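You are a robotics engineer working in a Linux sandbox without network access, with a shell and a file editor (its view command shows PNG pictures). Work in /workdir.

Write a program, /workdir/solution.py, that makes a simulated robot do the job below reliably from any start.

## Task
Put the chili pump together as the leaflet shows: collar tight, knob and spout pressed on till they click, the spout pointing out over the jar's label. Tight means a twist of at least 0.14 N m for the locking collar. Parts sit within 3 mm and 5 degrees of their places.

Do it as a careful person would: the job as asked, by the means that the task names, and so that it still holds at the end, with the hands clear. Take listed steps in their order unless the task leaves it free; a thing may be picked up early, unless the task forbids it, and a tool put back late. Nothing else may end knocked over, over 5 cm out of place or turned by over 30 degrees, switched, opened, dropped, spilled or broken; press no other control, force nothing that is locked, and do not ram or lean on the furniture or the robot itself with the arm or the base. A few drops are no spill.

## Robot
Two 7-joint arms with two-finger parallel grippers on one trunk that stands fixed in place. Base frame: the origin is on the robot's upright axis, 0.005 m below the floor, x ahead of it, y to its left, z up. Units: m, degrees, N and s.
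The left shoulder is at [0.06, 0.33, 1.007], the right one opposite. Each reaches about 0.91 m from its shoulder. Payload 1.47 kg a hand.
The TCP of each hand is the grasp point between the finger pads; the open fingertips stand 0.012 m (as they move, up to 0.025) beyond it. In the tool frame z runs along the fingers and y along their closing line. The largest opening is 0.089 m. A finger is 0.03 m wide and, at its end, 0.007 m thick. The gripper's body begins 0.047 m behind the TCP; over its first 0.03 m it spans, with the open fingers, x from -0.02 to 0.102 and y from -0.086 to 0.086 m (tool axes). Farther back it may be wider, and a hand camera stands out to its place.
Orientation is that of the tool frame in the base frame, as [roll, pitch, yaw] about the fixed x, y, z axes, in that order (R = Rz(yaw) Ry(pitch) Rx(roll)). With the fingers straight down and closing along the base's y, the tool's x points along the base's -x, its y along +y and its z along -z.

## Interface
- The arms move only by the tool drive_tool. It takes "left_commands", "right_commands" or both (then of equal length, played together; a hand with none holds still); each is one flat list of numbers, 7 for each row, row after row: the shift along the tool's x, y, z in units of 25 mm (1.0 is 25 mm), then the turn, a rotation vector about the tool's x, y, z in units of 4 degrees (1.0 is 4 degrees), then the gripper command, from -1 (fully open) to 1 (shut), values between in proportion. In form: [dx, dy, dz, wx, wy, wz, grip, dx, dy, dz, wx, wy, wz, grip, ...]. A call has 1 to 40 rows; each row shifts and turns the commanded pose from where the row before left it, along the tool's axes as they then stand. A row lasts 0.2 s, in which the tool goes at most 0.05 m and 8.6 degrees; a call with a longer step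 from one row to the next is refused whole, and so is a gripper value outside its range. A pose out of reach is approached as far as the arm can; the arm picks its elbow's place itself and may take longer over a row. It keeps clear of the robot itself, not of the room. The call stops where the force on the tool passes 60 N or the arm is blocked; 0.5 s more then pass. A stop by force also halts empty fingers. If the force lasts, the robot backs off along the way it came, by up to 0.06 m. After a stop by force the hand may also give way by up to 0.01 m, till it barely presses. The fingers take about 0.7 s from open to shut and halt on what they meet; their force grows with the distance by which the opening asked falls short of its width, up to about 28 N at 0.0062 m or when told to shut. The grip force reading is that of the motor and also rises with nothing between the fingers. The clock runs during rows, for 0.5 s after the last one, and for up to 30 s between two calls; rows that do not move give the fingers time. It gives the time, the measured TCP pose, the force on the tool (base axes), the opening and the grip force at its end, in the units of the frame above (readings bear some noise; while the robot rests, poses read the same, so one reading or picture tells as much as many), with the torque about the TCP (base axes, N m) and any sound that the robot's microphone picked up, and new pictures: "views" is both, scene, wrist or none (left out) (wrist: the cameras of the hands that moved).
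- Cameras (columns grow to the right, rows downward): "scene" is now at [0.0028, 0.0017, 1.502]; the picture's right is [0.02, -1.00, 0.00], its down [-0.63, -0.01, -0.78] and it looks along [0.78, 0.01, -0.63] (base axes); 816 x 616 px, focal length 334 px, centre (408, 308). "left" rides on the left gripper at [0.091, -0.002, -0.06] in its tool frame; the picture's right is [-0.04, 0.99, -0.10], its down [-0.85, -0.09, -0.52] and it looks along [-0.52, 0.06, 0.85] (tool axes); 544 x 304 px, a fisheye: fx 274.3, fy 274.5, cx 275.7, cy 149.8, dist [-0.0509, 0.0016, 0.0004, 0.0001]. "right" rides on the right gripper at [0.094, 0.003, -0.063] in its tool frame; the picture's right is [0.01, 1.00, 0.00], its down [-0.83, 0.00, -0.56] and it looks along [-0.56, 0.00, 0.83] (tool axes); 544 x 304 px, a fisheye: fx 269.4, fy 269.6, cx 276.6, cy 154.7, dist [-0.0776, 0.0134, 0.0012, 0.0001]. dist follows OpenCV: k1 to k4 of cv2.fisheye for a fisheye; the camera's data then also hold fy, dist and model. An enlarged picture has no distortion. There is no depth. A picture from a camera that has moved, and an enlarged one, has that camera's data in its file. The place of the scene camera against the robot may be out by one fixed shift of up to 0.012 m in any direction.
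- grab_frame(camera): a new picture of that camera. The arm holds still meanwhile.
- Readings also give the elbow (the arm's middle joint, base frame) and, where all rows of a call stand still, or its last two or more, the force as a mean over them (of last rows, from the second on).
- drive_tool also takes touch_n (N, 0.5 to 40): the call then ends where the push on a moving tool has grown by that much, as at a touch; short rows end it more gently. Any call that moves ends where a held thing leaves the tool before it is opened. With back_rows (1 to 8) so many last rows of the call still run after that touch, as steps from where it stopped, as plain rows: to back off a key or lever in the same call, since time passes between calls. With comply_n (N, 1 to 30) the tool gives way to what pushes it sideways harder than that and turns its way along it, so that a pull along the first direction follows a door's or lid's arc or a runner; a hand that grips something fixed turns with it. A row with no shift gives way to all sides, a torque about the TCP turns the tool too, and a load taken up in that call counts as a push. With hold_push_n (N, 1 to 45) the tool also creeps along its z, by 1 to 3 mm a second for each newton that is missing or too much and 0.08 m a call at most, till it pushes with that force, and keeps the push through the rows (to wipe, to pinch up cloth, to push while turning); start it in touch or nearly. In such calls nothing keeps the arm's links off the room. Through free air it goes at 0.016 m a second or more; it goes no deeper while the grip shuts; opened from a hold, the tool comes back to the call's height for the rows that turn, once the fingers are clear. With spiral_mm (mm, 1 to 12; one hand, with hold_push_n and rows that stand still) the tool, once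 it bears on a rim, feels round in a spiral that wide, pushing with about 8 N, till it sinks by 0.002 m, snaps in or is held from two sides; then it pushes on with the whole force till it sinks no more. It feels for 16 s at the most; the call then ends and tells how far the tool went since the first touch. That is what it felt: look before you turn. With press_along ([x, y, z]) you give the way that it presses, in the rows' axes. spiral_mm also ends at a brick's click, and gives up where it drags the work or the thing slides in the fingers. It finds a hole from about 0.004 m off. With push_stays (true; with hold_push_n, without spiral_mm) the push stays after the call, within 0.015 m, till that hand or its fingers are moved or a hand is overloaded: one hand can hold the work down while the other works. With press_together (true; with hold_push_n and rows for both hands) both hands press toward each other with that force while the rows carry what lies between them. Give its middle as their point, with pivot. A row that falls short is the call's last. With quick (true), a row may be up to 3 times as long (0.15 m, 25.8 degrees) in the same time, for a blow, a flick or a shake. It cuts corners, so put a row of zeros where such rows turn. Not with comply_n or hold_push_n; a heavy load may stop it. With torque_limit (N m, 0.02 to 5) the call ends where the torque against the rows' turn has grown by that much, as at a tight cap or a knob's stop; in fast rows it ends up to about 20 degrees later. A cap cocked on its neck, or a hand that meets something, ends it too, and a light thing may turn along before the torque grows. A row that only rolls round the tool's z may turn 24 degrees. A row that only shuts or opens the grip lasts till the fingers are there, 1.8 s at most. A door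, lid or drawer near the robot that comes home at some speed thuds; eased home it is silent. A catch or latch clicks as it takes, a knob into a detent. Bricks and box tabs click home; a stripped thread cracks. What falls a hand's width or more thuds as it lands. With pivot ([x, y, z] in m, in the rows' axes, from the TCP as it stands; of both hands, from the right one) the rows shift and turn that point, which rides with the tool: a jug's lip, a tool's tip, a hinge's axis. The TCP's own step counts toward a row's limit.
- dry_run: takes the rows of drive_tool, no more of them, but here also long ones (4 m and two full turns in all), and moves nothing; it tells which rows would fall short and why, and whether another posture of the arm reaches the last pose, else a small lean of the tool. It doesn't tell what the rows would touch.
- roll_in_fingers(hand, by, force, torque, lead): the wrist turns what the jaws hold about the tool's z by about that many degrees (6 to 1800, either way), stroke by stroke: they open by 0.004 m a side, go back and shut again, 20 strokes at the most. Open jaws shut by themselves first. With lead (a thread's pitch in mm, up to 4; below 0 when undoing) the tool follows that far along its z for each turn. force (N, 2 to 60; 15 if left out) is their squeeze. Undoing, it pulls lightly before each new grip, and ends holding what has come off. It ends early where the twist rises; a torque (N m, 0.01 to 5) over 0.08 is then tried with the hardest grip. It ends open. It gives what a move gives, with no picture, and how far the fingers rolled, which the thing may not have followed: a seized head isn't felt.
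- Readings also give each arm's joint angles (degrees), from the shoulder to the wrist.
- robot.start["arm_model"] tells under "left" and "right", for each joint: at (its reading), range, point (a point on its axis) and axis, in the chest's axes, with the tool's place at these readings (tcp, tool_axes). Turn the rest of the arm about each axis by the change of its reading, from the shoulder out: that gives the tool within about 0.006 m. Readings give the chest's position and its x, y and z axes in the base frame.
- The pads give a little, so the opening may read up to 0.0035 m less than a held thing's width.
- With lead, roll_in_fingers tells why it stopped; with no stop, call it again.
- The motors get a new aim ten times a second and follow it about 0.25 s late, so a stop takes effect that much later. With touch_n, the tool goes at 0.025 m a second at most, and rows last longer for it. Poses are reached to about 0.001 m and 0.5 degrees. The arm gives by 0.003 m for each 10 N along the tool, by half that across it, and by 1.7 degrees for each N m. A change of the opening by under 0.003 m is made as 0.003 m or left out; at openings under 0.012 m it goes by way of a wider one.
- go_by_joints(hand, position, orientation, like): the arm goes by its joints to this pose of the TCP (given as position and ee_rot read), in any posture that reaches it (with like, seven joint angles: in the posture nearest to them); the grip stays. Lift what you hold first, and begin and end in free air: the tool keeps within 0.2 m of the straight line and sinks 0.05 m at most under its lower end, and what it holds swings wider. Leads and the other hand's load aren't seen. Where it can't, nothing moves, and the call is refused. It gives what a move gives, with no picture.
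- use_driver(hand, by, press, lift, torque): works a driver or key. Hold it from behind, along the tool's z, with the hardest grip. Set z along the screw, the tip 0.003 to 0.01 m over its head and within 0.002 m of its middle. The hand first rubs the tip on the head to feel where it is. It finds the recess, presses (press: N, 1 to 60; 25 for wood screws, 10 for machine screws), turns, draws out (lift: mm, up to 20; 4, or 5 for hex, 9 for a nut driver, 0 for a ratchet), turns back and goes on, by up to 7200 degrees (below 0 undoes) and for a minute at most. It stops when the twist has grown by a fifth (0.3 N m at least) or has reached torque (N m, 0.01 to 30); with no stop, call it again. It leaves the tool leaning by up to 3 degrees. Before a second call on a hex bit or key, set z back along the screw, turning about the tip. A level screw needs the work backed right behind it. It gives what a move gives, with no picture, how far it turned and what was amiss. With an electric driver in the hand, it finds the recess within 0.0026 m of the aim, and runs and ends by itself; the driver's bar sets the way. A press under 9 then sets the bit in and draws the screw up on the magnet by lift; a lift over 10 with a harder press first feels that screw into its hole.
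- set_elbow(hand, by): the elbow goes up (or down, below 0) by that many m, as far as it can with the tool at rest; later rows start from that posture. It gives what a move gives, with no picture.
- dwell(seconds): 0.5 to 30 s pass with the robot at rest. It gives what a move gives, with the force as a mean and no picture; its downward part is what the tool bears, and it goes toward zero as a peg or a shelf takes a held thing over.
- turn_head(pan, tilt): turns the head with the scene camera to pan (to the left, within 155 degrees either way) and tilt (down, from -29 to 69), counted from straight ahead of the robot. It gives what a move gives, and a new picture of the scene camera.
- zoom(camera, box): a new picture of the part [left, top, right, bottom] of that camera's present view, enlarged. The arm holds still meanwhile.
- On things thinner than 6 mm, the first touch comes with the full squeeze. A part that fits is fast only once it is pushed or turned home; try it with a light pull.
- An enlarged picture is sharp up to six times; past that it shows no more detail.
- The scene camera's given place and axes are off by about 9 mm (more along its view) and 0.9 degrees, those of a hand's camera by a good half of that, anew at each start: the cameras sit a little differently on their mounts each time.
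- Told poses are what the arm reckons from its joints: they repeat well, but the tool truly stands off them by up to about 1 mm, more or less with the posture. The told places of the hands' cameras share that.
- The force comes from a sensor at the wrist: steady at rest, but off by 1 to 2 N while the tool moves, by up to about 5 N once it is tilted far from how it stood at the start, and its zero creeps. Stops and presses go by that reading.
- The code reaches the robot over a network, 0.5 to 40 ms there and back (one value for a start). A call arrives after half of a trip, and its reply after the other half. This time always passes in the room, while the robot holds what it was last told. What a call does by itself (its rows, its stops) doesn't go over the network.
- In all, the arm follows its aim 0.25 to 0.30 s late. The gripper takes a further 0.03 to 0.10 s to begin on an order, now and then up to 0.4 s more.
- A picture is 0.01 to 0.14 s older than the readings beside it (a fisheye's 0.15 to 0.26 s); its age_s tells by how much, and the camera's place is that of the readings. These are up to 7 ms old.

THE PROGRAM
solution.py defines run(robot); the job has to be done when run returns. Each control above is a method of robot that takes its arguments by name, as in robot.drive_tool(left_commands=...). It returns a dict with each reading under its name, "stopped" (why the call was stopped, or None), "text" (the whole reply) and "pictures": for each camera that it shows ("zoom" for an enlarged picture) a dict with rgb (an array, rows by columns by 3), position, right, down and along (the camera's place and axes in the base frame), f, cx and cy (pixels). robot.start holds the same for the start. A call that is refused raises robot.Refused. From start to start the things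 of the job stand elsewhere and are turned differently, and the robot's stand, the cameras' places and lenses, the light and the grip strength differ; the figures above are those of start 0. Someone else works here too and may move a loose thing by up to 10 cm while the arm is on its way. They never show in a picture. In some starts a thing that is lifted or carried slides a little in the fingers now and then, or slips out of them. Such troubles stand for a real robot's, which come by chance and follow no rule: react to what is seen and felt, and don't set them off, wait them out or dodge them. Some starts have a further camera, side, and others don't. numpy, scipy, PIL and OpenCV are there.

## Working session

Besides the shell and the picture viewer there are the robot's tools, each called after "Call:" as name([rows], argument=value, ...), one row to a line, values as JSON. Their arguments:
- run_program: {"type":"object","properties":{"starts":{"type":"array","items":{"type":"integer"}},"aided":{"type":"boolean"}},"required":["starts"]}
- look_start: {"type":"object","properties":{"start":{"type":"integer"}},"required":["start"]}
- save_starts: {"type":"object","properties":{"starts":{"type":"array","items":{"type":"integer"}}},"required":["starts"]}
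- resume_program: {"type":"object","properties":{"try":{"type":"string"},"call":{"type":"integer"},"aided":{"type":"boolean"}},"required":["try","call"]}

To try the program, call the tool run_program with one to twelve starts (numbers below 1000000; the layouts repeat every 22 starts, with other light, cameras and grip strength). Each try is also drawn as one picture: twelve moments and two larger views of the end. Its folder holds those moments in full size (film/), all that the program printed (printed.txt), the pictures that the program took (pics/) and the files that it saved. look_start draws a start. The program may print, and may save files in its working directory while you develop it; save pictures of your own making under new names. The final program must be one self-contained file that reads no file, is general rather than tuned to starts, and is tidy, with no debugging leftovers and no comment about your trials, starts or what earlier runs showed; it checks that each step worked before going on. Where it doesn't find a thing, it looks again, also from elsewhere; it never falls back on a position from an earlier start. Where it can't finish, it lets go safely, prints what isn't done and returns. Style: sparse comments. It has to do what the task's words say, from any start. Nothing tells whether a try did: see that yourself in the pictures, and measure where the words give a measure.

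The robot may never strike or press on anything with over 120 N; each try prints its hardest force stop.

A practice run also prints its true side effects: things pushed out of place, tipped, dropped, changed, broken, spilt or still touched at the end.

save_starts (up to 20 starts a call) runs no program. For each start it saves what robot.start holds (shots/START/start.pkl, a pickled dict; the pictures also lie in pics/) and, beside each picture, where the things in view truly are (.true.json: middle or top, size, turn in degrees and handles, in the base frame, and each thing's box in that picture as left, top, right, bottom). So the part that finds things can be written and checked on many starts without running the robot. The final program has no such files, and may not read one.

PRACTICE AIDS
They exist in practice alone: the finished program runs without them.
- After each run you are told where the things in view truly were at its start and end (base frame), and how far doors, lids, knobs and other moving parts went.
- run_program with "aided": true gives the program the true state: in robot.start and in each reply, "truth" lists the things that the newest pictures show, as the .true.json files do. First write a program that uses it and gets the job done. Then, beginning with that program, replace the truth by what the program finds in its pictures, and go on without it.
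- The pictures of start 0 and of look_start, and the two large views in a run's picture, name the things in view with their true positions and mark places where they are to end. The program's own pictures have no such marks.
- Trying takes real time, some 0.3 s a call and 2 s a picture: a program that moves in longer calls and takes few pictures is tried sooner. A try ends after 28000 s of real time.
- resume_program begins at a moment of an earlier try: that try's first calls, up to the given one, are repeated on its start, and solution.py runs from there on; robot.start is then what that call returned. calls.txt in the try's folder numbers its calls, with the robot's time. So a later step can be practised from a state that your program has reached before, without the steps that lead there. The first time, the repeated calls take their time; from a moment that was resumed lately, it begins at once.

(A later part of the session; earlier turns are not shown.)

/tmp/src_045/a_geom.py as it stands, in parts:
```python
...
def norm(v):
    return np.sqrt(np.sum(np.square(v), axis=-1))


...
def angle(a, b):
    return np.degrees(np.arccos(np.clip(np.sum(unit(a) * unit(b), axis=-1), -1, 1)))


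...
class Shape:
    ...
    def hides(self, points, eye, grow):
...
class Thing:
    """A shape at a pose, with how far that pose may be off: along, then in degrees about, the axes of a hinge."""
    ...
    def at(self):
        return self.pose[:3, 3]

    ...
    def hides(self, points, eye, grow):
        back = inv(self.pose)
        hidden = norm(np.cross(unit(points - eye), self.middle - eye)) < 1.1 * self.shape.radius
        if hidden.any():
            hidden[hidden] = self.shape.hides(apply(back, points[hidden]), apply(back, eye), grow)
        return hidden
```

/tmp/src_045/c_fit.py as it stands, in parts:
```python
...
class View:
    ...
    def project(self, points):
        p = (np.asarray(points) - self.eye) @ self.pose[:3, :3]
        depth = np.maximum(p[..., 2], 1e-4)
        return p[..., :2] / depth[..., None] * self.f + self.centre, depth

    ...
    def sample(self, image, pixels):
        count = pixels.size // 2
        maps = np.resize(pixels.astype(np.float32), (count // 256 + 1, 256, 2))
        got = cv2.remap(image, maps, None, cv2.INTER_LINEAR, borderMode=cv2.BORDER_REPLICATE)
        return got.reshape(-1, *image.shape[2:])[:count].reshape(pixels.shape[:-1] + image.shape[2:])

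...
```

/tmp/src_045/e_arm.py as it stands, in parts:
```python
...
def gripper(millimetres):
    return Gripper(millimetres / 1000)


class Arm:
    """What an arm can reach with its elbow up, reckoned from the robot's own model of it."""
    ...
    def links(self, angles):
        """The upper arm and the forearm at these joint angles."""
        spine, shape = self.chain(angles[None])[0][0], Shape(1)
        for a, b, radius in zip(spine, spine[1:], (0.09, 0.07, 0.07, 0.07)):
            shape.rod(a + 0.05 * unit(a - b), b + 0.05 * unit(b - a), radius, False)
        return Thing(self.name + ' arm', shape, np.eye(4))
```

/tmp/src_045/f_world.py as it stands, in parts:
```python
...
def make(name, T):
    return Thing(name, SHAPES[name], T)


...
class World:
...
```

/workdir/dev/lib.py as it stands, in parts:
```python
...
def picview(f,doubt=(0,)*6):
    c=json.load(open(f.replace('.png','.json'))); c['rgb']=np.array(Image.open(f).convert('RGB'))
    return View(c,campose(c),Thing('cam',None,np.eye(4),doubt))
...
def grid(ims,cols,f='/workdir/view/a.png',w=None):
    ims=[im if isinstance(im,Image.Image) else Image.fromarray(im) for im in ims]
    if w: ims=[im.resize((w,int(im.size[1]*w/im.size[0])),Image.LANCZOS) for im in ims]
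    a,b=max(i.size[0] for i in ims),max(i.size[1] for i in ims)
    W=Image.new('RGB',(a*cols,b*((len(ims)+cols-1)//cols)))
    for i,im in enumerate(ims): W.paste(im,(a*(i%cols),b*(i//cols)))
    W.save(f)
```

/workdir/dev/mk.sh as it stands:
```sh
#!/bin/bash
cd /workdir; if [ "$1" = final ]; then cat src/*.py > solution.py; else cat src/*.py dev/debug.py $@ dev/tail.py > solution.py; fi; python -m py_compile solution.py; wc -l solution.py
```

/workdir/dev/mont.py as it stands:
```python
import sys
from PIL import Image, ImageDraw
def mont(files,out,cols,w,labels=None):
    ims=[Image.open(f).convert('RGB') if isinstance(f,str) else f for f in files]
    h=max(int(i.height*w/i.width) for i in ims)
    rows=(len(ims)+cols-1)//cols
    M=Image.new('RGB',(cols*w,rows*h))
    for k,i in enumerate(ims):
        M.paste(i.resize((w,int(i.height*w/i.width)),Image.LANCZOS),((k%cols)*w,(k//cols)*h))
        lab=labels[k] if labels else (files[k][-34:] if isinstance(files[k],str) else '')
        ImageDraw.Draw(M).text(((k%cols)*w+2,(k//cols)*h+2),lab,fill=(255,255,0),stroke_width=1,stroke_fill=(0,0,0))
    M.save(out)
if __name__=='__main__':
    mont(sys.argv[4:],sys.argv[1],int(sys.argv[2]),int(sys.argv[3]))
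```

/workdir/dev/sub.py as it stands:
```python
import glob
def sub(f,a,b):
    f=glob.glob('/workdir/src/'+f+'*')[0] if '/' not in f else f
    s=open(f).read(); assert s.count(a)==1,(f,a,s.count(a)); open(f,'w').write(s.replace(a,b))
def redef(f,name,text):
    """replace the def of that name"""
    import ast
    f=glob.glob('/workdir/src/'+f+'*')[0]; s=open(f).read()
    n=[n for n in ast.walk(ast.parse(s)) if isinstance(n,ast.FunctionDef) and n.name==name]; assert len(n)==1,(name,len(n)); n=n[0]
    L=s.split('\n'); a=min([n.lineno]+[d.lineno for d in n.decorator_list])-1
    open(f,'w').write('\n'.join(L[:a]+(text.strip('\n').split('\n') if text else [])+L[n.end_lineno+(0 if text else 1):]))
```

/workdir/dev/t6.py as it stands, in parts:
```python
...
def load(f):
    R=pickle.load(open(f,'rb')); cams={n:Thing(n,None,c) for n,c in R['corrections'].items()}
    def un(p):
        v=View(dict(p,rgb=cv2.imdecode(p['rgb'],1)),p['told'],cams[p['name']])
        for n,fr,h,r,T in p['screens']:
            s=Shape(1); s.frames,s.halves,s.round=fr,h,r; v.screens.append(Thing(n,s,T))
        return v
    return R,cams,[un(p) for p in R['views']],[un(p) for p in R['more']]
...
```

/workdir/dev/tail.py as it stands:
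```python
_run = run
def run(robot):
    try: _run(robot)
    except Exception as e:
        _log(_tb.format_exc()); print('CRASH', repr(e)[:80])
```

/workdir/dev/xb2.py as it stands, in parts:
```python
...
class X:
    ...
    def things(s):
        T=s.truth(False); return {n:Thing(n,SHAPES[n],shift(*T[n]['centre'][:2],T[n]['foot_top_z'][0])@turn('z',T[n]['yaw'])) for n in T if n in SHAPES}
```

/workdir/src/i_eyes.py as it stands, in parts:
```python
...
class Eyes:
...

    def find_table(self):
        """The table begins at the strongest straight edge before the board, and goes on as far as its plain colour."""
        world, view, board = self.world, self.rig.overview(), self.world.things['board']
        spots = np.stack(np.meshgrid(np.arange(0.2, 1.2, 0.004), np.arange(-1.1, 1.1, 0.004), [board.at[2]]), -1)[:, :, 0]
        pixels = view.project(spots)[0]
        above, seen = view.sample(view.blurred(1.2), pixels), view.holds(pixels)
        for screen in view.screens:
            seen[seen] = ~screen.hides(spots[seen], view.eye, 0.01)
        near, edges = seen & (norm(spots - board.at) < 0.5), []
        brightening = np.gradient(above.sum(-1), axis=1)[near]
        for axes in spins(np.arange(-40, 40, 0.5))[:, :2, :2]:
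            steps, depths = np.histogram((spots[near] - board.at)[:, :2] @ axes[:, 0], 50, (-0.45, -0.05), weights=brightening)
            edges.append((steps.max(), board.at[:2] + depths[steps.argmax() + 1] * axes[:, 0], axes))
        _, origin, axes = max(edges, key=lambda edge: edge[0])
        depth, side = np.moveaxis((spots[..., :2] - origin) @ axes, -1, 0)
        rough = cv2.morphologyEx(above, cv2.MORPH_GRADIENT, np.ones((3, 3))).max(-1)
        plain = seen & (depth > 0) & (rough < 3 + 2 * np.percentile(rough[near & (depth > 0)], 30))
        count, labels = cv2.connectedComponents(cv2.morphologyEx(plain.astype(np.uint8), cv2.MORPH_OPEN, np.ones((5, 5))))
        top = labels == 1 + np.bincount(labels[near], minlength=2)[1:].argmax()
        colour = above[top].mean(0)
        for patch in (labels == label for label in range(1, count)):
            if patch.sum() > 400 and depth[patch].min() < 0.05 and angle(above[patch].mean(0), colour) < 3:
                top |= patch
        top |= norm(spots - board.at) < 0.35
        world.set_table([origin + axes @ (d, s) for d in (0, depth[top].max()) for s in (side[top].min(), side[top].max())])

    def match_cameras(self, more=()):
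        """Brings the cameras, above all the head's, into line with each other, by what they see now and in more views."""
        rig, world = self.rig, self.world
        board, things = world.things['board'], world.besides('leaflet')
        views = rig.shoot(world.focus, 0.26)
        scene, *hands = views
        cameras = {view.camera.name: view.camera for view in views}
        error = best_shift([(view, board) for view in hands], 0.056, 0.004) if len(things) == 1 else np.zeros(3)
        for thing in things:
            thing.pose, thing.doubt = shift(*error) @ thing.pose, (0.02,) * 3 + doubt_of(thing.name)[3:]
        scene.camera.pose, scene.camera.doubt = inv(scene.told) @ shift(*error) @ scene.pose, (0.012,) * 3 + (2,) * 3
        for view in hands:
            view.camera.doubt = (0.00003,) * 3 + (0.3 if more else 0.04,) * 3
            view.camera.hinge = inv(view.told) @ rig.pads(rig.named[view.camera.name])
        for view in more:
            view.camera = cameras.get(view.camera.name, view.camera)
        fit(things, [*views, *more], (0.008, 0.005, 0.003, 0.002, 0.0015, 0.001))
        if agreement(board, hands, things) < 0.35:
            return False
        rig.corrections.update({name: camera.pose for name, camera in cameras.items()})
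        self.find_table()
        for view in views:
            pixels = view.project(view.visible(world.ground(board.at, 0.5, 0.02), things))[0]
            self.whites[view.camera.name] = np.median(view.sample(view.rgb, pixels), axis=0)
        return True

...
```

```bash
cd /workdir && cat src/h_rig.py | sed -n 1,148p; sed -n 1,60p src/c_fit.py; cat dev/lib.py; ls runs/053_start150/pics | grep scene; cat runs/053_start150/pics/030_scene.json; ls -d runs/*/pics | wc -l
```

```text
# ---------------------------------------------------------------- talking to the robot

def camera_pose(picture):
    left, _, right = np.linalg.svd(np.transpose([picture['right'], picture['down'], picture['along']]))
    return pose(left @ right, picture['position'])


def straight(start, goal, length=0.005, degrees=2):
    change = offset(goal, start)
    steps = int(max(norm(change[:3]) / length, np.degrees(norm(change[3:])) / degrees)) + 1
    return [nudged(start, change * k / steps) for k in range(steps + 1)]


class Rig:
    def __init__(self, robot):
        self.robot, self.state = robot, dict(robot.start)
        self.arms = [Arm(name, robot.start) for name in ('left', 'right')]
        self.named = {arm.name: arm for arm in self.arms}
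        self.grips = {arm: -1.0 for arm in self.arms}
        self.lenses = {name: robot.start['pictures'][name] for name in ('scene', 'left', 'right')}
        self.mounts = {arm.name: inv(self.tool(arm)) @ camera_pose(self.lenses[arm.name]) for arm in self.arms}
        self.corrections = {name: np.eye(4) for name in self.lenses}
        self.clicked = False

    def call(self, control, **arguments):
        try:
            reply = getattr(self.robot, control)(**arguments)
        except self.robot.Refused as refusal:
            raise Trouble(f'{control} was refused: {refusal}')
        self.state.update(reply)
        self.clicked |= bool(re.search('heard.*(click|snap)', reply['text']))
        return reply

    def reading(self, arm, what):
        return np.array(self.state[f'{arm.name}_{what}'])

    def tool(self, arm):
        return pose(Rotation.from_euler('xyz', self.reading(arm, 'ee_rot'), degrees=True).as_matrix(),
                    self.reading(arm, 'position'))

    def width(self, arm):
        return float(self.reading(arm, 'gripper_width'))

    def angles(self, arm):
        return self.reading(arm, 'joint angles')

    def pads(self, arm):
        return self.tool(arm) @ shift(z=fingertip(self.width(arm)) - 0.01)

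    def gripper(self, arm):
        return gripper(round(self.width(arm) * 1000))

    def links(self, arm):
        return arm.links(self.angles(arm))

    def rows(self, arm, steps, **options):
        """Plays steps (shift, then rotation vector, in the tool's axes); tells why it stopped, if it did."""
        rows = [[*step[:3] / 0.025, *np.degrees(step[3:]) / 4, self.grips[arm]] for step in steps]
        for first in range(0, len(rows), 40):
            commands = {f'{arm.name}_commands': np.ravel(rows[first:first + 40]).tolist()}
            stopped = self.call('drive_tool', **commands, **options)['stopped']
            if stopped:
                return stopped

    def drive(self, arm, tools, **options):
        steps = [offset(inv(a) @ b, np.eye(4)) for a, b in zip(tools, tools[1:])]
        return self.rows(arm, [*steps, np.zeros(6)], **options)

    def pass_through(self, arm, postures):
        modelled = arm.chain(np.vstack([self.angles(arm), *postures]))[2]
        for angles, tool in zip(postures, modelled[1:] @ inv(modelled[0]) @ self.tool(arm)):
            orientation = Rotation.from_matrix(tool[:3, :3]).as_euler('xyz', degrees=True)
            self.call('go_by_joints', hand=arm.name, position=tool[:3, 3].tolist(), orientation=orientation.tolist(), like=angles.tolist())

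    def move(self, arm, goal):
        stopped = self.drive(arm, straight(self.tool(arm), goal, 0.012, 5))
        if stopped or norm(self.tool(arm)[:3, 3] - goal[:3, 3]) > 0.006:
            raise Trouble(stopped or 'the hand fell short')

    def creep(self, arm, goal, force, pace=0.003):
        """Goes slowly toward the goal till something resists with that force; tells the distance left."""
        left = np.inf
        for _ in range(6):
            stopped = self.drive(arm, straight(self.tool(arm), goal, pace), touch_n=force)
            before, left = left, norm(self.tool(arm)[:3, 3] - goal[:3, 3])
            if not stopped or before - left < 0.001:
                break
        return left

    def push(self, arm, force, steps=np.zeros((6, 6)), **options):
        """Plays steps while bearing down."""
        return self.rows(arm, steps, hold_push_n=force, press_along=(-self.tool(arm)[2, :3]).tolist(), **options)

    def moment(self, arm, centre):
        """The torque on the hand about a point."""
        return self.reading(arm, 'torque') + np.cross(self.tool(arm)[:3, 3] - centre, self.reading(arm, 'force'))

    def twist(self, arm, centre, degrees, force=0, **options):
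        """Turns the hand about the upright through a point; tells whether it was stopped."""
        tool, count = self.tool(arm), int(abs(degrees) / 7) + 1
        steps = [np.r_[0, 0, 0, np.radians(degrees / count) * tool[2, :3]]] * count + [np.zeros(6)] * 2
        options['pivot'] = apply(inv(tool), centre).tolist()
        return self.push(arm, force, steps, **options) if force else self.rows(arm, steps, **options)

    def grip(self, arm, width):
        self.grips[arm] = float(np.clip(1 - 2 * width / OPEN, -1, 1))
        self.rows(arm, np.zeros((2, 6)))

    def turn_head(self, point):
        toward = point - self.lenses['scene']['position']
        reply = self.call('turn_head', pan=float(heading(toward)), tilt=float(min(angle(toward, UP) - 90, 69)))
        self.lenses['scene'] = reply['pictures']['scene']

    def camera(self, name):
        told = self.tool(self.named[name]) @ self.mounts[name] if name in self.named else camera_pose(self.lenses[name])
        return told @ self.corrections[name]

    def view(self, name, picture):
        view = View(picture, camera_pose(picture), Thing(name, None, self.corrections[name], (0.00007,) * 3 + (0.035,) * 3))
        for arm in self.arms:
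            view.screens += [Thing('gripper', self.gripper(arm).screen, self.tool(arm)), self.links(arm)]
        return view

    def overview(self):
        return self.view('scene', self.call('grab_frame', camera='scene')['pictures']['scene'])

    def zoom(self, name, point, radius):
        """An enlarged view around a point, or None if that camera does not face it."""
        lens, local = self.lenses[name], apply(inv(self.camera(name)), point)
        if local[2] < 0.02:
            return None
        size = np.array(lens['rgb'].shape[1::-1])
        half = max(radius / local[2], 50 / lens['f']) * (np.ones(2) if 'dist' in lens else size / size[1])
        flat = local[:2] / local[2] + half * np.array([(0, 0), (-1, -1), (1, -1), (1, 1), (-1, 1)])
        if 'dist' in lens:
            flat = cv2.fisheye.distortPoints(flat[None], np.eye(3), np.array(lens['dist'], float))[0]
        middle, *corners = flat * [lens['f'], lens.get('fy', lens['f'])] + [lens['cx'], lens['cy']]
        low, high = np.sort(corners, axis=0)[1:3]
        span = np.minimum(high - low, size)
        if (np.abs(middle - size / 2) > size / 2 + span / 4).any():
            return None
        low = np.clip(low, 0, size - span)
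        return self.view(name, self.call('zoom', camera=name, box=np.r_[low, low + span].round(1).tolist())['pictures']['zoom'])

    def shoot(self, point, radius):
        return [view for view in (self.zoom(name, point, radius) for name in self.lenses) if view]


# ---------------------------------------------------------------- fitting shapes to pictures

class View:
    """A picture without distortion. The camera's pose is reckoned from where it is told to be, and may be refined."""

    def __init__(self, picture, told, camera):
        self.rgb = np.ascontiguousarray(picture['rgb'])
        self.f = picture['f']
        self.centre = np.array([picture['cx'], picture['cy']]) - 0.5
        self.size = np.array(self.rgb.shape[1::-1])
        self.told, self.camera = told, camera
        self.screens = []  # the robot's own parts that may be in the way
        self.marks = []  # things whose place is known for sure
        self.blurs = {}

    @property
    def pose(self):
        return self.told @ self.camera.pose

    @property
    def eye(self):
        return self.pose[:3, 3]

    def blurred(self, sigma):
        if sigma not in self.blurs:
            self.blurs[sigma] = cv2.GaussianBlur(np.sqrt(self.rgb.astype(np.float32) + 10) * 22, (0, 0), sigma)
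        return self.blurs[sigma]

    def project(self, points):
        p = (np.asarray(points) - self.eye) @ self.pose[:3, :3]
        depth = np.maximum(p[..., 2], 1e-4)
        return p[..., :2] / depth[..., None] * self.f + self.centre, depth

    def rays(self, pixels):
        flat = (np.asarray(pixels) - self.centre) / self.f
        return np.concatenate([flat, np.ones_like(flat[..., :1])], -1) @ self.pose[:3, :3].T

    def on_level(self, pixels, z):
        rays = self.rays(pixels)
        return self.eye + rays * ((z - self.eye[2]) / np.minimum(rays[..., 2], -1e-3))[..., None]

    def holds(self, pixels, margin=3):
        return ((pixels > margin) & (pixels < self.size - 1 - margin)).all(-1)

    def sample(self, image, pixels):
        count = pixels.size // 2
        maps = np.resize(pixels.astype(np.float32), (count // 256 + 1, 256, 2))
        got = cv2.remap(image, maps, None, cv2.INTER_LINEAR, borderMode=cv2.BORDER_REPLICATE)
        return got.reshape(-1, *image.shape[2:])[:count].reshape(pixels.shape[:-1] + image.shape[2:])

    def visible(self, points, things):
        points = points[self.holds(self.project(points)[0])]
        for thing in [*things, *self.screens]:
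            points = points[~thing.hides(points, self.eye, -0.0002)]
        return points

    def trace(self, thing, others=()):
        """The thing's visible edge points: their numbers, places, pixels, picture normals and depths."""
import os; os.environ["OMP_NUM_THREADS"]=os.environ["OPENBLAS_NUM_THREADS"]="1"
import glob,pickle,json,sys,os
for f in sorted(glob.glob('/workdir/src/*.py')): exec(compile(open(f).read(),f,'exec'))
from PIL import Image
sys.path.insert(0,'/workdir/dev')
from mont import mont
np.set_printoptions(precision=4,suppress=True,linewidth=170)
def campose(c):
    U,_,V=np.linalg.svd(np.array([c['right'],c['down'],c['along']]).T); return pose(U@V,c['position'])
def loadlog(d):
    L=pickle.load(open(d+'/log.pkl','rb'))
    for c in L: c['rgb']=cv2.imdecode(c['rgb'],1)
    return L
def draw(view,things,others=(),k=1):
    im=cv2.resize(view.rgb,None,fx=k,fy=k,interpolation=cv2.INTER_CUBIC)
    for t in things:
        _,_,px,n,_=view.trace(t,[*things,*others])
        for p in px: cv2.circle(im,tuple(int(v) for v in np.round(((p+.5)*k-.5)*16)),16,(0,255,0),-1,cv2.LINE_AA,4)
    return Image.fromarray(im)
def rundir(s): return glob.glob(f'/workdir/runs/00[345]_start{s}')[0]
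def picview(f,doubt=(0,)*6):
    c=json.load(open(f.replace('.png','.json'))); c['rgb']=np.array(Image.open(f).convert('RGB'))
    return View(c,campose(c),Thing('cam',None,np.eye(4),doubt))
def truth(s):
    T={t['name'].split()[-1]:t for f in glob.glob(f'/workdir/shots/{s}/pics/*.true.json') for t in json.load(open(f))['things']}
    if s: T.update({t['name'].split()[-1]:t for t in json.load(open(rundir(s)+'/truth.json'))})
    return T
def grid(ims,cols,f='/workdir/view/a.png',w=None):
    ims=[im if isinstance(im,Image.Image) else Image.fromarray(im) for im in ims]
    if w: ims=[im.resize((w,int(im.size[1]*w/im.size[0])),Image.LANCZOS) for im in ims]
    a,b=max(i.size[0] for i in ims),max(i.size[1] for i in ims)
    W=Image.new('RGB',(a*cols,b*((len(ims)+cols-1)//cols)))
    for i,im in enumerate(ims): W.paste(im,(a*(i%cols),b*(i//cols)))
    W.save(f)
000_scene.json
000_scene.png
030_scene.json
030_scene.png
031_scene.json
031_scene.png
037_scene.json
037_scene.png
038_scene.json
038_scene.png
047_scene.json
047_scene.png
073_scene.json
073_scene.png
137_scene.json
137_scene.png
{"position": [-0.0054, 0.0002, 1.4881], "right": [0.0016, -1.0, 0.0], "down": [-0.7315, -0.0012, -0.6818], "along": [0.6818, 0.0011, -0.7315], "f": 374.0, "cx": 408.0, "cy": 308.0, "age_s": 0.024}183
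```

```bash
cd /workdir && cat > dev/t7.py <<'E'
from lib import *
import re,collections
class R: pass
def case(d):
    fs=sorted(glob.glob(d+'/w*_pick.pkl')); ps=sorted(glob.glob(d+'/pics/*_scene.png'))
    if not fs or len(ps)<5: return
    w=pickle.load(open(fs[0],'rb')); s=int(d.split('start')[-1])
    st=pickle.load(open('/workdir/shots/1/start.pkl','rb'))
    arms=[Arm(n,st) for n in ('left','right')]
    out=[]
    for p in (ps[-1],ps[-4]):
        v=picview(p)
        for a,an,t in zip(arms,w['angles'],w['tools']): v.screens+=[Thing('gripper',gripper(89).screen,t),a.links(an)]
        rig=R(); rig.overview=lambda v=v:v; W=World(); W.things['board']=make('board',w['things']['board'])
        out.append((Eyes(rig,W),W,v))
    return s,out
def sides(t):
    L=t[t[:,1].argmax()];R=t[t[:,1].argmin()];F=t[t[:,0].argmin()];B=t[t[:,0].argmax()]
    return -L[2],-R[2],-B[2]-F[2]
if __name__=='__main__':
    rows=collections.defaultdict(list)
    for d in sorted(glob.glob('/workdir/runs/0[4-5]*')):
        c=case(d)
        if not c: continue
        s,out=c; E,W,v=out[0]; E.find_table(); l,r,dd=sides(W.table)
        rows[s%22].append(f"{l:.2f}/{r:.2f}/{dd:.2f}"+('*' if abs(l+r-1.48)>.05 else ''))
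    for k in sorted(rows): print(k,' '.join(rows[k]))
E
cat > /tmp/a.py <<'E'
import sys; sys.path.insert(0,'/workdir/dev')
from t7 import *
ims=[]
for d in ['053_start150','053_start1047','053_start1068','053_start1117','053_start1099','053_start1039']:
    s,out=case('/workdir/runs/'+d); E,W,v=out[0]; b=W.things['board']
    spots=np.stack(np.meshgrid(np.arange(0.2,1.2,0.004),np.arange(-1.1,1.1,0.004),[b.at[2]]),-1)[:,:,0]
    im=v.sample(v.rgb,v.project(spots)[0]); ims.append(np.ascontiguousarray(im.transpose(1,0,2)[::-1,::-1]))
grid(ims,2)
E
python /tmp/a.py
```

```text
(no output)
```

View /workdir/view/a.png

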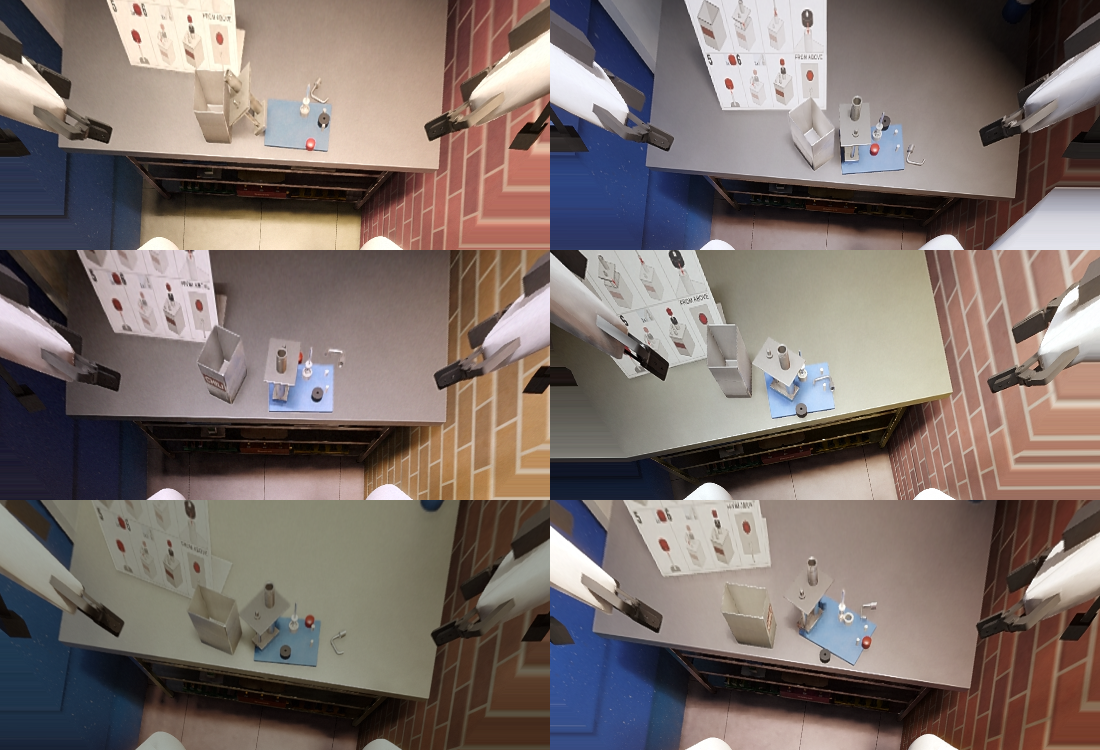

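```bash
cd /workdir && cat > /tmp/a.py <<'E'
import sys; sys.path.insert(0,'/workdir/dev')
from t7 import *
import inspect,textwrap
src=open('/workdir/src/i_eyes.py').read()
a=src.index('    def find_table'); b=src.index('    def match_cameras')
f=textwrap.dedent(src[a:b]).replace("        if patch.sum() > 400","        if patch.sum()>200 and depth[patch].min()<0.05: REC.append((patch.sum(),angle(above[patch].mean(0),colour),(spots[patch][:,:2]@axes[:,1]).min(),(spots[patch][:,:2]@axes[:,1]).max()))\n        if patch.sum() > 400")
G=Eyes.find_table.__globals__; exec(f,G); Eyes.find_table=G['find_table']
RIGHT=[.64,.76,.60,.68,.70,.51,.59,.71,.57,.59,.63,.72,.65,.70,.53,.74,.87,.62,.63,.62,.74,.54]
good,bad=[],[]
for d in sorted(glob.glob('/workdir/runs/0[3-5]*')):
    c=case(d)
    if not c: continue
    s,out=c
    for E,W,v in out[:1]:
        G['REC']=REC=[]; E.find_table(); r=RIGHT[s%22]
        for n,an,lo,hi in REC:
            mid=(lo+hi)/2
            if an>0.01: (good if -r<mid<1.48-r else bad).append((round(an,1),n,s,round(lo,2),round(hi,2)))
print(len(good),[tuple(map(float,x)) for x in sorted(good)[-14:]]); print(len(bad),[tuple(map(float,x)) for x in sorted(bad)[:25]])
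E
python /tmp/a.py
```

```text
153 [(5.300000190734863, 658.0, 118.0, -0.07, 0.08), (5.300000190734863, 1094.0, 1039.0, -0.05, 0.12), (5.699999809265137, 623.0, 137.0, -0.07, 0.08), (5.900000095367432, 368.0, 120.0, -0.11, -0.01), (6.0, 252.0, 17.0, -0.15, -0.06), (6.0, 762.0, 30.0, -0.09, 0.06), (6.199999809265137, 757.0, 30.0, -0.09, 0.06), (6.400000095367432, 271.0, 11.0, -0.24, -0.14), (6.400000095367432, 1040.0, 1008.0, -0.23, -0.02), (6.599999904632568, 521.0, 8.0, -0.09, 0.03), (6.599999904632568, 536.0, 8.0, -0.09, 0.05), (6.800000190734863, 606.0, 49.0, -0.07, 0.07), (7.0, 579.0, 115.0, -0.04, 0.11), (7.099999904632568, 413.0, 10.0, -0.09, 0.01)]
147 [(3.4000000953674316, 289.0, 31.0, -0.85, -0.8), (3.5, 215.0, 1117.0, -0.72, -0.69), (3.5999999046325684, 392.0, 49.0, -0.77, -0.72), (3.799999952316284, 358.0, 137.0, -0.78, -0.73), (4.0, 261.0, 116.0, -0.83, -0.78), (4.0, 317.0, 6.0, -0.81, -0.76), (4.0, 324.0, 6.0, -0.81, -0.76), (4.0, 467.0, 131.0, -0.78, -0.74), (4.0, 590.0, 109.0, -0.76, -0.71), (4.099999904632568, 286.0, 141.0, -0.85, -0.8), (4.099999904632568, 429.0, 31.0, -0.96, -0.89), (4.099999904632568, 468.0, 2.0, -0.91, -0.85), (4.099999904632568, 478.0, 2.0, -0.91, -0.85), (4.300000190734863, 365.0, 14.0, -0.74, -0.7), (4.5, 289.0, 134.0, -0.84, -0.79), (4.5, 607.0, 151.0, -0.89, -0.84), (4.599999904632568, 230.0, 18.0, -0.92, -0.87), (4.699999809265137, 481.0, 14.0, -0.83, -0.77), (4.699999809265137, 794.0, 107.0, -0.9, -0.84), (4.800000190734863, 311.0, 150.0, -0.87, -0.82), (4.900000095367432, 435.0, 24.0, -0.91, -0.85), (4.900000095367432, 435.0, 24.0, -0.91, -0.85), (4.900000095367432, 474.0, 102.0, -0.78, -0.73), (5.0, 222.0, 107.0, -0.73, -0.7), (5.0, 266.0, 106.0, -0.89, -0.84)]
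```

```bash
cd /workdir && cat > /tmp/e.py <<'E'
import sys; sys.path.insert(0,'/workdir/dev')
from sub import *
sub('i_',"""        colour = above[top].mean(0)
""","""        colour = above[top].mean(0)
        ahead = (np.abs(spots[..., :2] @ axes[:, 1]) < 0.48) & (np.abs(depth - 0.25) < 0.25)  # no wall cuts through the robot
""")
sub('i_',"depth[patch].min() < 0.05 and angle(above[patch].mean(0), colour) < 3:","depth[patch].min() < 0.05 and (ahead[patch].any() or angle(above[patch].mean(0), colour) < 3):")
sub('i_',"        top |= norm(spots - board.at) < 0.35\n","        top |= ahead | (norm(spots - board.at) < 0.35)\n")
E
python /tmp/e.py && python dev/t7.py
```

```text
0 0.97/0.65/0.70* 0.89/0.62/0.70 0.83/0.65/0.72
1 0.71/0.80/0.73 0.70/0.76/0.75
2 0.86/0.62/0.71 0.86/0.59/0.71
3 0.80/0.68/0.88 0.90/0.66/0.86*
4 0.79/0.68/0.67 0.81/0.74/0.63* 0.99/0.74/0.66*
5 1.05/0.51/0.76* 0.95/0.55/0.76 1.01/0.50/0.75
6 0.94/0.58/0.75 0.93/0.60/0.71
7 1.01/0.70/0.71* 0.76/0.69/0.72
8 0.86/0.53/0.76* 0.86/0.56/0.74*
9 0.94/0.60/0.71* 0.90/0.60/0.71
10 0.87/0.65/0.68 0.48/0.65/0.73* 0.87/0.64/0.66
11 0.87/0.74/0.82* 0.74/0.71/0.81
12 1.01/0.65/0.73* 1.04/0.62/0.71* 0.80/0.70/0.67 0.93/0.66/0.69*
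13 0.77/0.72/0.76 0.93/0.71/0.75* 0.77/0.75/0.74 0.75/0.72/0.78
14 0.98/0.55/0.77* 1.00/0.54/0.80*
15 0.74/0.74/0.73 0.80/0.74/0.73* 0.74/0.78/0.71 0.78/0.74/0.70
16 0.59/0.90/0.69 0.60/0.92/0.75 0.64/0.88/0.77
17 0.82/0.63/0.76 0.84/0.64/0.76 0.86/0.59/0.77 0.76/0.62/0.75*
18 0.82/0.67/0.69 0.81/0.69/0.71 1.06/0.61/0.69*
19 0.85/0.63/0.79 1.03/0.62/0.78* 0.89/0.59/0.77
20 0.90/0.74/0.70* 0.90/0.76/0.64*
21 0.98/0.53/0.78 1.04/0.55/0.78* 1.05/0.54/0.80*
```

```bash
cd /workdir && cat > /tmp/a.py <<'E'
import sys; sys.path.insert(0,'/workdir/dev')
from t7 import *
ims=[]
for d in sorted(glob.glob('/workdir/runs/0[4-5]*')):
    if int(d.split('start')[-1])%22!=10 or not case(d): continue
    s,out=case(d); E,W,v=out[0]; b=W.things['board']; E.find_table(); print(d,sides(W.table))
    spots=np.stack(np.meshgrid(np.arange(0.2,1.2,0.004),np.arange(-1.1,1.1,0.004),[b.at[2]]),-1)[:,:,0]
    im=v.sample(v.rgb,v.project(spots)[0])
    for sc in v.screens: im[sc.hides(spots.reshape(-1,3),v.eye,.01).reshape(spots.shape[:2])]//=2
    ims.append(np.ascontiguousarray(im.transpose(1,0,2)[::-1,::-1]))
grid(ims,2)
E
python /tmp/a.py
```

```text
/workdir/runs/044_start120 (np.float64(0.8661781897217459), np.float64(0.6526186207486376), np.float64(0.6767170258601531))
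/workdir/runs/046_start142 (np.float64(0.47999271187198356), np.float64(0.650088190213915), np.float64(0.7258925016808283))
/workdir/runs/053_start142 (np.float64(0.8694950099248424), np.float64(0.6387571498232293), np.float64(0.659830454904096))
```

View /workdir/view/a.png

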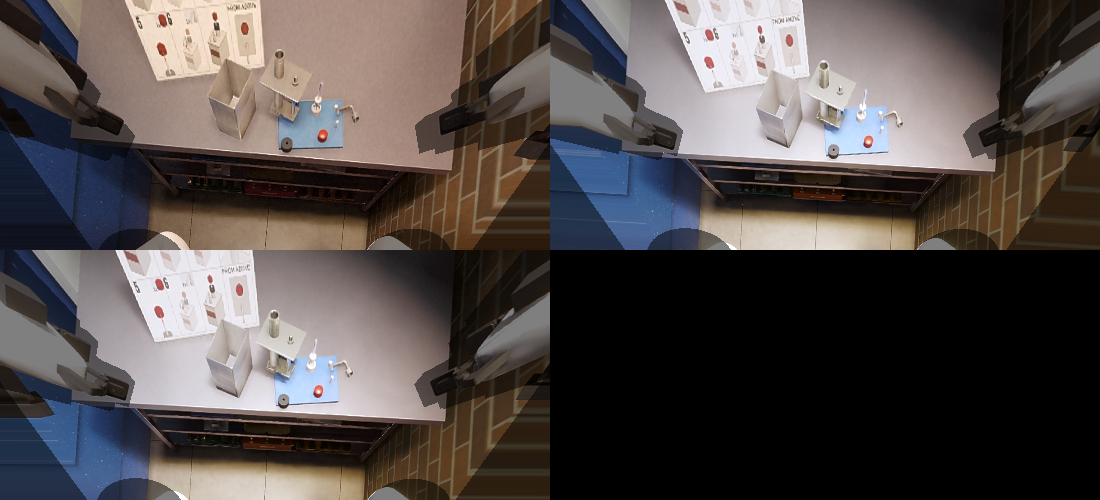

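```bash
cd /workdir && cat > /tmp/e.py <<'E'
import sys; sys.path.insert(0,'/workdir/dev')
from sub import *
sub('i_',"depth[patch].min() < 0.05 and (ahead[patch].any() or angle(above[patch].mean(0), colour) < 3):","(ahead[patch].any() or depth[patch].min() < 0.05 and angle(above[patch].mean(0), colour) < 3):")
E
python /tmp/e.py && sed -i "s#runs/0\[4-5\]#runs/0[3-5]#" dev/t7.py && python dev/t7.py; sed -i 's/E,W,v=out\[0\]/E,W,v=out[int(os.environ.get("K",0))]/' dev/t7.py; K=1 python dev/t7.py | awk '{for(i=2;i<=NF;i++){split($i,a,"/"); printf "%s/%s ",a[1],a[2]}; print ""}'
```

```text
0 0.81/0.67/0.69 0.97/0.65/0.70* 0.89/0.62/0.70 0.83/0.65/0.72
1 0.75/0.73/0.80 0.71/0.80/0.77 0.70/0.76/0.78
2 0.87/0.64/0.70 0.87/0.64/0.70 0.99/0.65/0.69* 0.99/0.65/0.69* 0.86/0.62/0.71 0.86/0.59/0.71
3 0.78/0.63/0.83* 0.80/0.68/0.88 0.90/0.66/0.86*
4 0.94/0.71/0.65* 0.79/0.68/0.67 0.81/0.74/0.63* 0.99/0.74/0.66*
5 1.00/0.50/0.77 1.00/0.50/0.77 1.04/0.54/0.76* 1.05/0.51/0.76* 0.95/0.55/0.76 1.01/0.50/0.75
6 1.07/0.57/0.71* 1.07/0.57/0.71* 0.94/0.58/0.75 0.93/0.60/0.71
7 0.98/0.71/0.74* 0.98/0.70/0.74* 0.97/0.71/0.74* 1.01/0.70/0.71* 0.76/0.69/0.73
8 0.79/0.57/0.70* 0.84/0.57/0.75* 0.90/0.53/0.83 0.90/0.54/0.83 0.77/0.57/0.78* 0.86/0.53/0.76* 0.86/0.56/0.74*
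9 0.89/0.65/0.66* 0.90/0.60/0.70 0.94/0.60/0.71* 0.90/0.60/0.71
10 0.88/0.62/0.69 0.87/0.65/0.68 1.01/0.65/0.73* 0.87/0.64/0.66
11 0.74/0.74/0.79 0.87/0.74/0.82* 0.74/0.71/0.81
12 0.83/0.65/0.69 0.83/0.65/0.69 1.01/0.65/0.73* 1.01/0.65/0.73* 1.04/0.62/0.71* 0.80/0.70/0.67 0.93/0.66/0.69*
13 0.95/0.69/0.76* 0.99/0.71/0.75* 0.77/0.72/0.76 0.77/0.72/0.76 0.93/0.71/0.75* 0.77/0.75/0.74 0.75/0.72/0.78
14 1.05/0.51/0.76* 0.93/0.55/0.78 0.98/0.55/0.77* 1.00/0.54/0.80*
15 0.81/0.75/0.72* 0.74/0.74/0.73 0.74/0.74/0.73 0.80/0.74/0.73* 0.74/0.78/0.71 0.78/0.74/0.70
16 0.58/0.86/0.79 0.61/0.86/0.79 0.59/0.90/0.70 0.59/0.90/0.69 0.60/0.92/0.75 0.64/0.88/0.77
17 0.86/0.63/0.78 0.82/0.63/0.80 0.82/0.63/0.79 0.84/0.64/0.81 0.86/0.59/0.77 0.76/0.62/0.80*
18 0.84/0.66/0.68 0.87/0.63/0.69 0.82/0.67/0.69 0.81/0.69/0.71 1.06/0.61/0.69*
19 0.82/0.65/0.78 1.04/0.63/0.79* 0.85/0.63/0.79 1.03/0.62/0.78* 0.89/0.59/0.77
20 0.93/0.75/0.66* 0.90/0.74/0.70* 0.90/0.76/0.64*
21 0.97/0.53/0.78 0.98/0.53/0.78 1.04/0.55/0.78* 1.05/0.54/0.80*
0.81/0.67 0.89/0.65 0.89/0.62 0.83/0.65 
0.75/0.73 0.71/0.80 0.70/0.76 
0.87/0.64 0.86/0.64 0.92/0.65 0.92/0.65 0.86/0.62 0.86/0.59 
0.78/0.63 0.79/0.91 0.90/0.66 
0.84/0.71 0.78/0.68 0.81/0.74 0.84/0.74 
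1.00/0.50 1.00/0.50 1.04/0.54 1.05/0.51 0.95/0.55 1.01/0.50 
0.91/0.57 0.92/0.57 0.93/0.58 0.93/0.60 
0.94/0.71 0.94/0.70 0.92/0.71 0.90/0.70 0.76/0.69 
0.79/0.57 0.84/0.57 0.91/0.53 0.91/0.54 0.84/0.57 0.87/0.53 0.89/0.56 
0.89/0.65 0.90/0.60 0.94/0.60 0.90/0.60 
0.88/0.63 0.88/0.65 0.85/0.64 0.84/0.65 
0.74/0.74 0.77/0.74 0.74/0.71 
0.83/0.65 0.83/0.65 0.99/0.65 0.98/0.65 0.98/0.62 0.80/0.70 1.01/0.66 
0.95/0.69 0.98/0.71 0.77/0.72 0.77/0.71 0.93/0.71 0.79/0.75 0.75/0.72 
1.05/0.51 0.93/0.55 0.98/0.55 0.99/0.54 
0.81/0.75 0.74/0.74 0.74/0.74 0.80/0.74 0.74/0.77 0.75/0.74 
0.58/0.86 0.61/0.86 0.59/0.90 0.59/0.90 0.59/0.92 0.62/0.88 
0.86/0.63 0.88/0.63 0.88/0.63 0.84/0.64 0.88/0.59 0.76/0.62 
0.84/0.66 0.87/0.63 0.82/0.67 0.81/0.69 0.91/0.61 
0.82/0.65 1.01/0.63 0.85/0.63 1.01/0.62 0.90/0.59 
0.96/0.75 0.90/0.74 0.90/0.76 
0.97/0.53 0.98/0.53 1.01/0.55 1.04/0.54 
```

```bash
cd /workdir && sed -i 's/%22!=10/%22!=3/; s/out\[0\]/out[1]/' /tmp/a.py && python /tmp/a.py
```

```text
/workdir/runs/043_start113 (np.float64(0.7903889693574002), np.float64(0.9134415290056779), np.float64(0.8748909250268107))
/workdir/runs/045_start135 (np.float64(0.9025654861436341), np.float64(0.663006701304643), np.float64(0.8580365447967662))
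```

View /workdir/view/a.png

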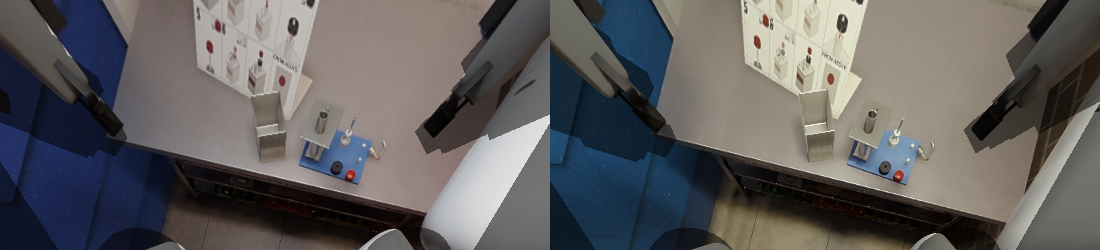

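```bash
cd /workdir; dev/mk.sh final && (python -m pyflakes solution.py 2>&1 | head); python - <<'E'
import ast,re,collections
src=open('/workdir/solution.py').read(); t=ast.parse(src)
names=collections.Counter(re.findall(r'[A-Za-z_]\w*',src))
for n in ast.walk(t):
    if isinstance(n,(ast.FunctionDef,ast.ClassDef)) and names[n.name]<2: print('unused',n.name)
    if isinstance(n,ast.Name) and isinstance(n.ctx,ast.Store) and names[n.id]<2: print('unused var',n.id)
    if isinstance(n,ast.Attribute) and isinstance(n.ctx,ast.Store) and names[n.attr]<2: print('unused attr',n.attr)
print(max(map(len,src.split('\n'))), sum('#' in l for l in src.split('\n')))
E
grep -nE "truth|open\(|pickle|debug|start [0-9]|layout|TODO" solution.py; grep -n "#" solution.py | cut -c1-170; sed -n 1,30p solution.py
```

```text
2251 solution.py
python3.13: No module named pyflakes
unused run
unused __getitem__
140 41
21:# ---------------------------------------------------------------- poses
101:# ---------------------------------------------------------------- shapes
111:        self.edges = np.zeros((0, 7))  # point, direction, signed radius of a limb about it
269:# Each part's frame has z up as assembled. The label, the nipple and the spout lie toward -y.
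274:SOCKET = 0.006  # half the depth of the knob's and the spout's
279:ON_ITS_SIDE = [turn('y', 99), turn('y', -99)]  # how the spout lies
280:# The body's place is given against the jar, the others' against the body.
283:# How far above its place a part begins to enter.
382:# ---------------------------------------------------------------- fitting shapes to pictures
393:        self.screens = []  # the robot's own parts that may be in the way
394:        self.marks = []  # things whose place is known for sure
524:# ---------------------------------------------------------------- searching pictures
625:# ---------------------------------------------------------------- arms
629:REST = np.array([0.28, 0, 0.14])  # where an idle hand waits, from its shoulder
753:# ---------------------------------------------------------------- what is where
779:        self.fitted = []  # the parts that sit in their places
896:# ---------------------------------------------------------------- choosing grasps and ways
898:SPARE = 0.012  # the fingers open this much wider than a part
940:    if name == 'body':  # it swings in the fingers unless they close along its long side
989:        self.tried = []  # tool poses already used on this part: a second try is better made another way
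1050:        if name == 'spout':  # stood on its tube a little past upright, it tips over to its other side
1129:        possible &= np.abs(np.diff(track, axis=0)).max((0, 3)) < 15  # no whirl through a singular posture
1228:# ---------------------------------------------------------------- talking to the robot
1376:# ---------------------------------------------------------------- finding things
1378:SURE, LIKELY = 0.58, 0.45  # shares of a thing's edges that must show
1417:        self.backdrop, self.first_seen = [], {}  # views and places from before anything was moved
1486:        ahead = (np.abs(spots[..., :2] @ axes[:, 1]) < 0.48) & (np.abs(depth - 0.25) < 0.25)  # no wall cuts through the robot
1582:        if thing.name in ORDER[1:] and 0.4 < score < 0.72:  # one end may lie on something
1592:                thing.pose = over.pose  # only the holes tell which way up it lies
1655:# ---------------------------------------------------------------- the job
1657:TIGHT = 0.24  # N m, safely over what is asked
1659:# A part that comes to rest higher than this above its place bears on a rim.
1661:# Where a part is pressed, and how far off their middle tilted fingertips touch it.
1680:    # ------------------------------------------------------------ getting about
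1766:    # ------------------------------------------------------------ keeping track of things
1854:    # ------------------------------------------------------------ holding
1925:                if norm(offset(rig.tool(arm), backed(tool))) > 0.05:  # the hand has made way for a look
1997:                    self.bear(arm, name, home, unloaded, 29)  # the pads slide at about this force
2033:                    self.travel(load.arm, shift(z=0.12) @ tool)  # for a look before going down beside the knob
2047:    # ------------------------------------------------------------ making fast
2150:    # ------------------------------------------------------------ the steps
"""Assembles the chili pump: body, plunger, collar, knob and spout, in the leaflet's order.

Parts are found by matching their outlines in the pictures, and every move is checked
against a model of the arms and of what was seen. Units: metres, degrees, newtons.
"""
import contextlib
import copy
import functools
import itertools
import re

import cv2
import numpy as np
from scipy.linalg import block_diag
from scipy.spatial import ConvexHull
from scipy.spatial.transform import Rotation

UP = np.array([0.0, 0.0, 1.0])


# ---------------------------------------------------------------- poses

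def pose(rot=None, at=(0, 0, 0)):
    T = np.eye(4)
    T[:3, 3] = at
    if rot is not None:
        T[:3, :3] = rot
    return T
```

```bash
cd /workdir && dev/mk.sh
```

```text
2346 solution.py
```

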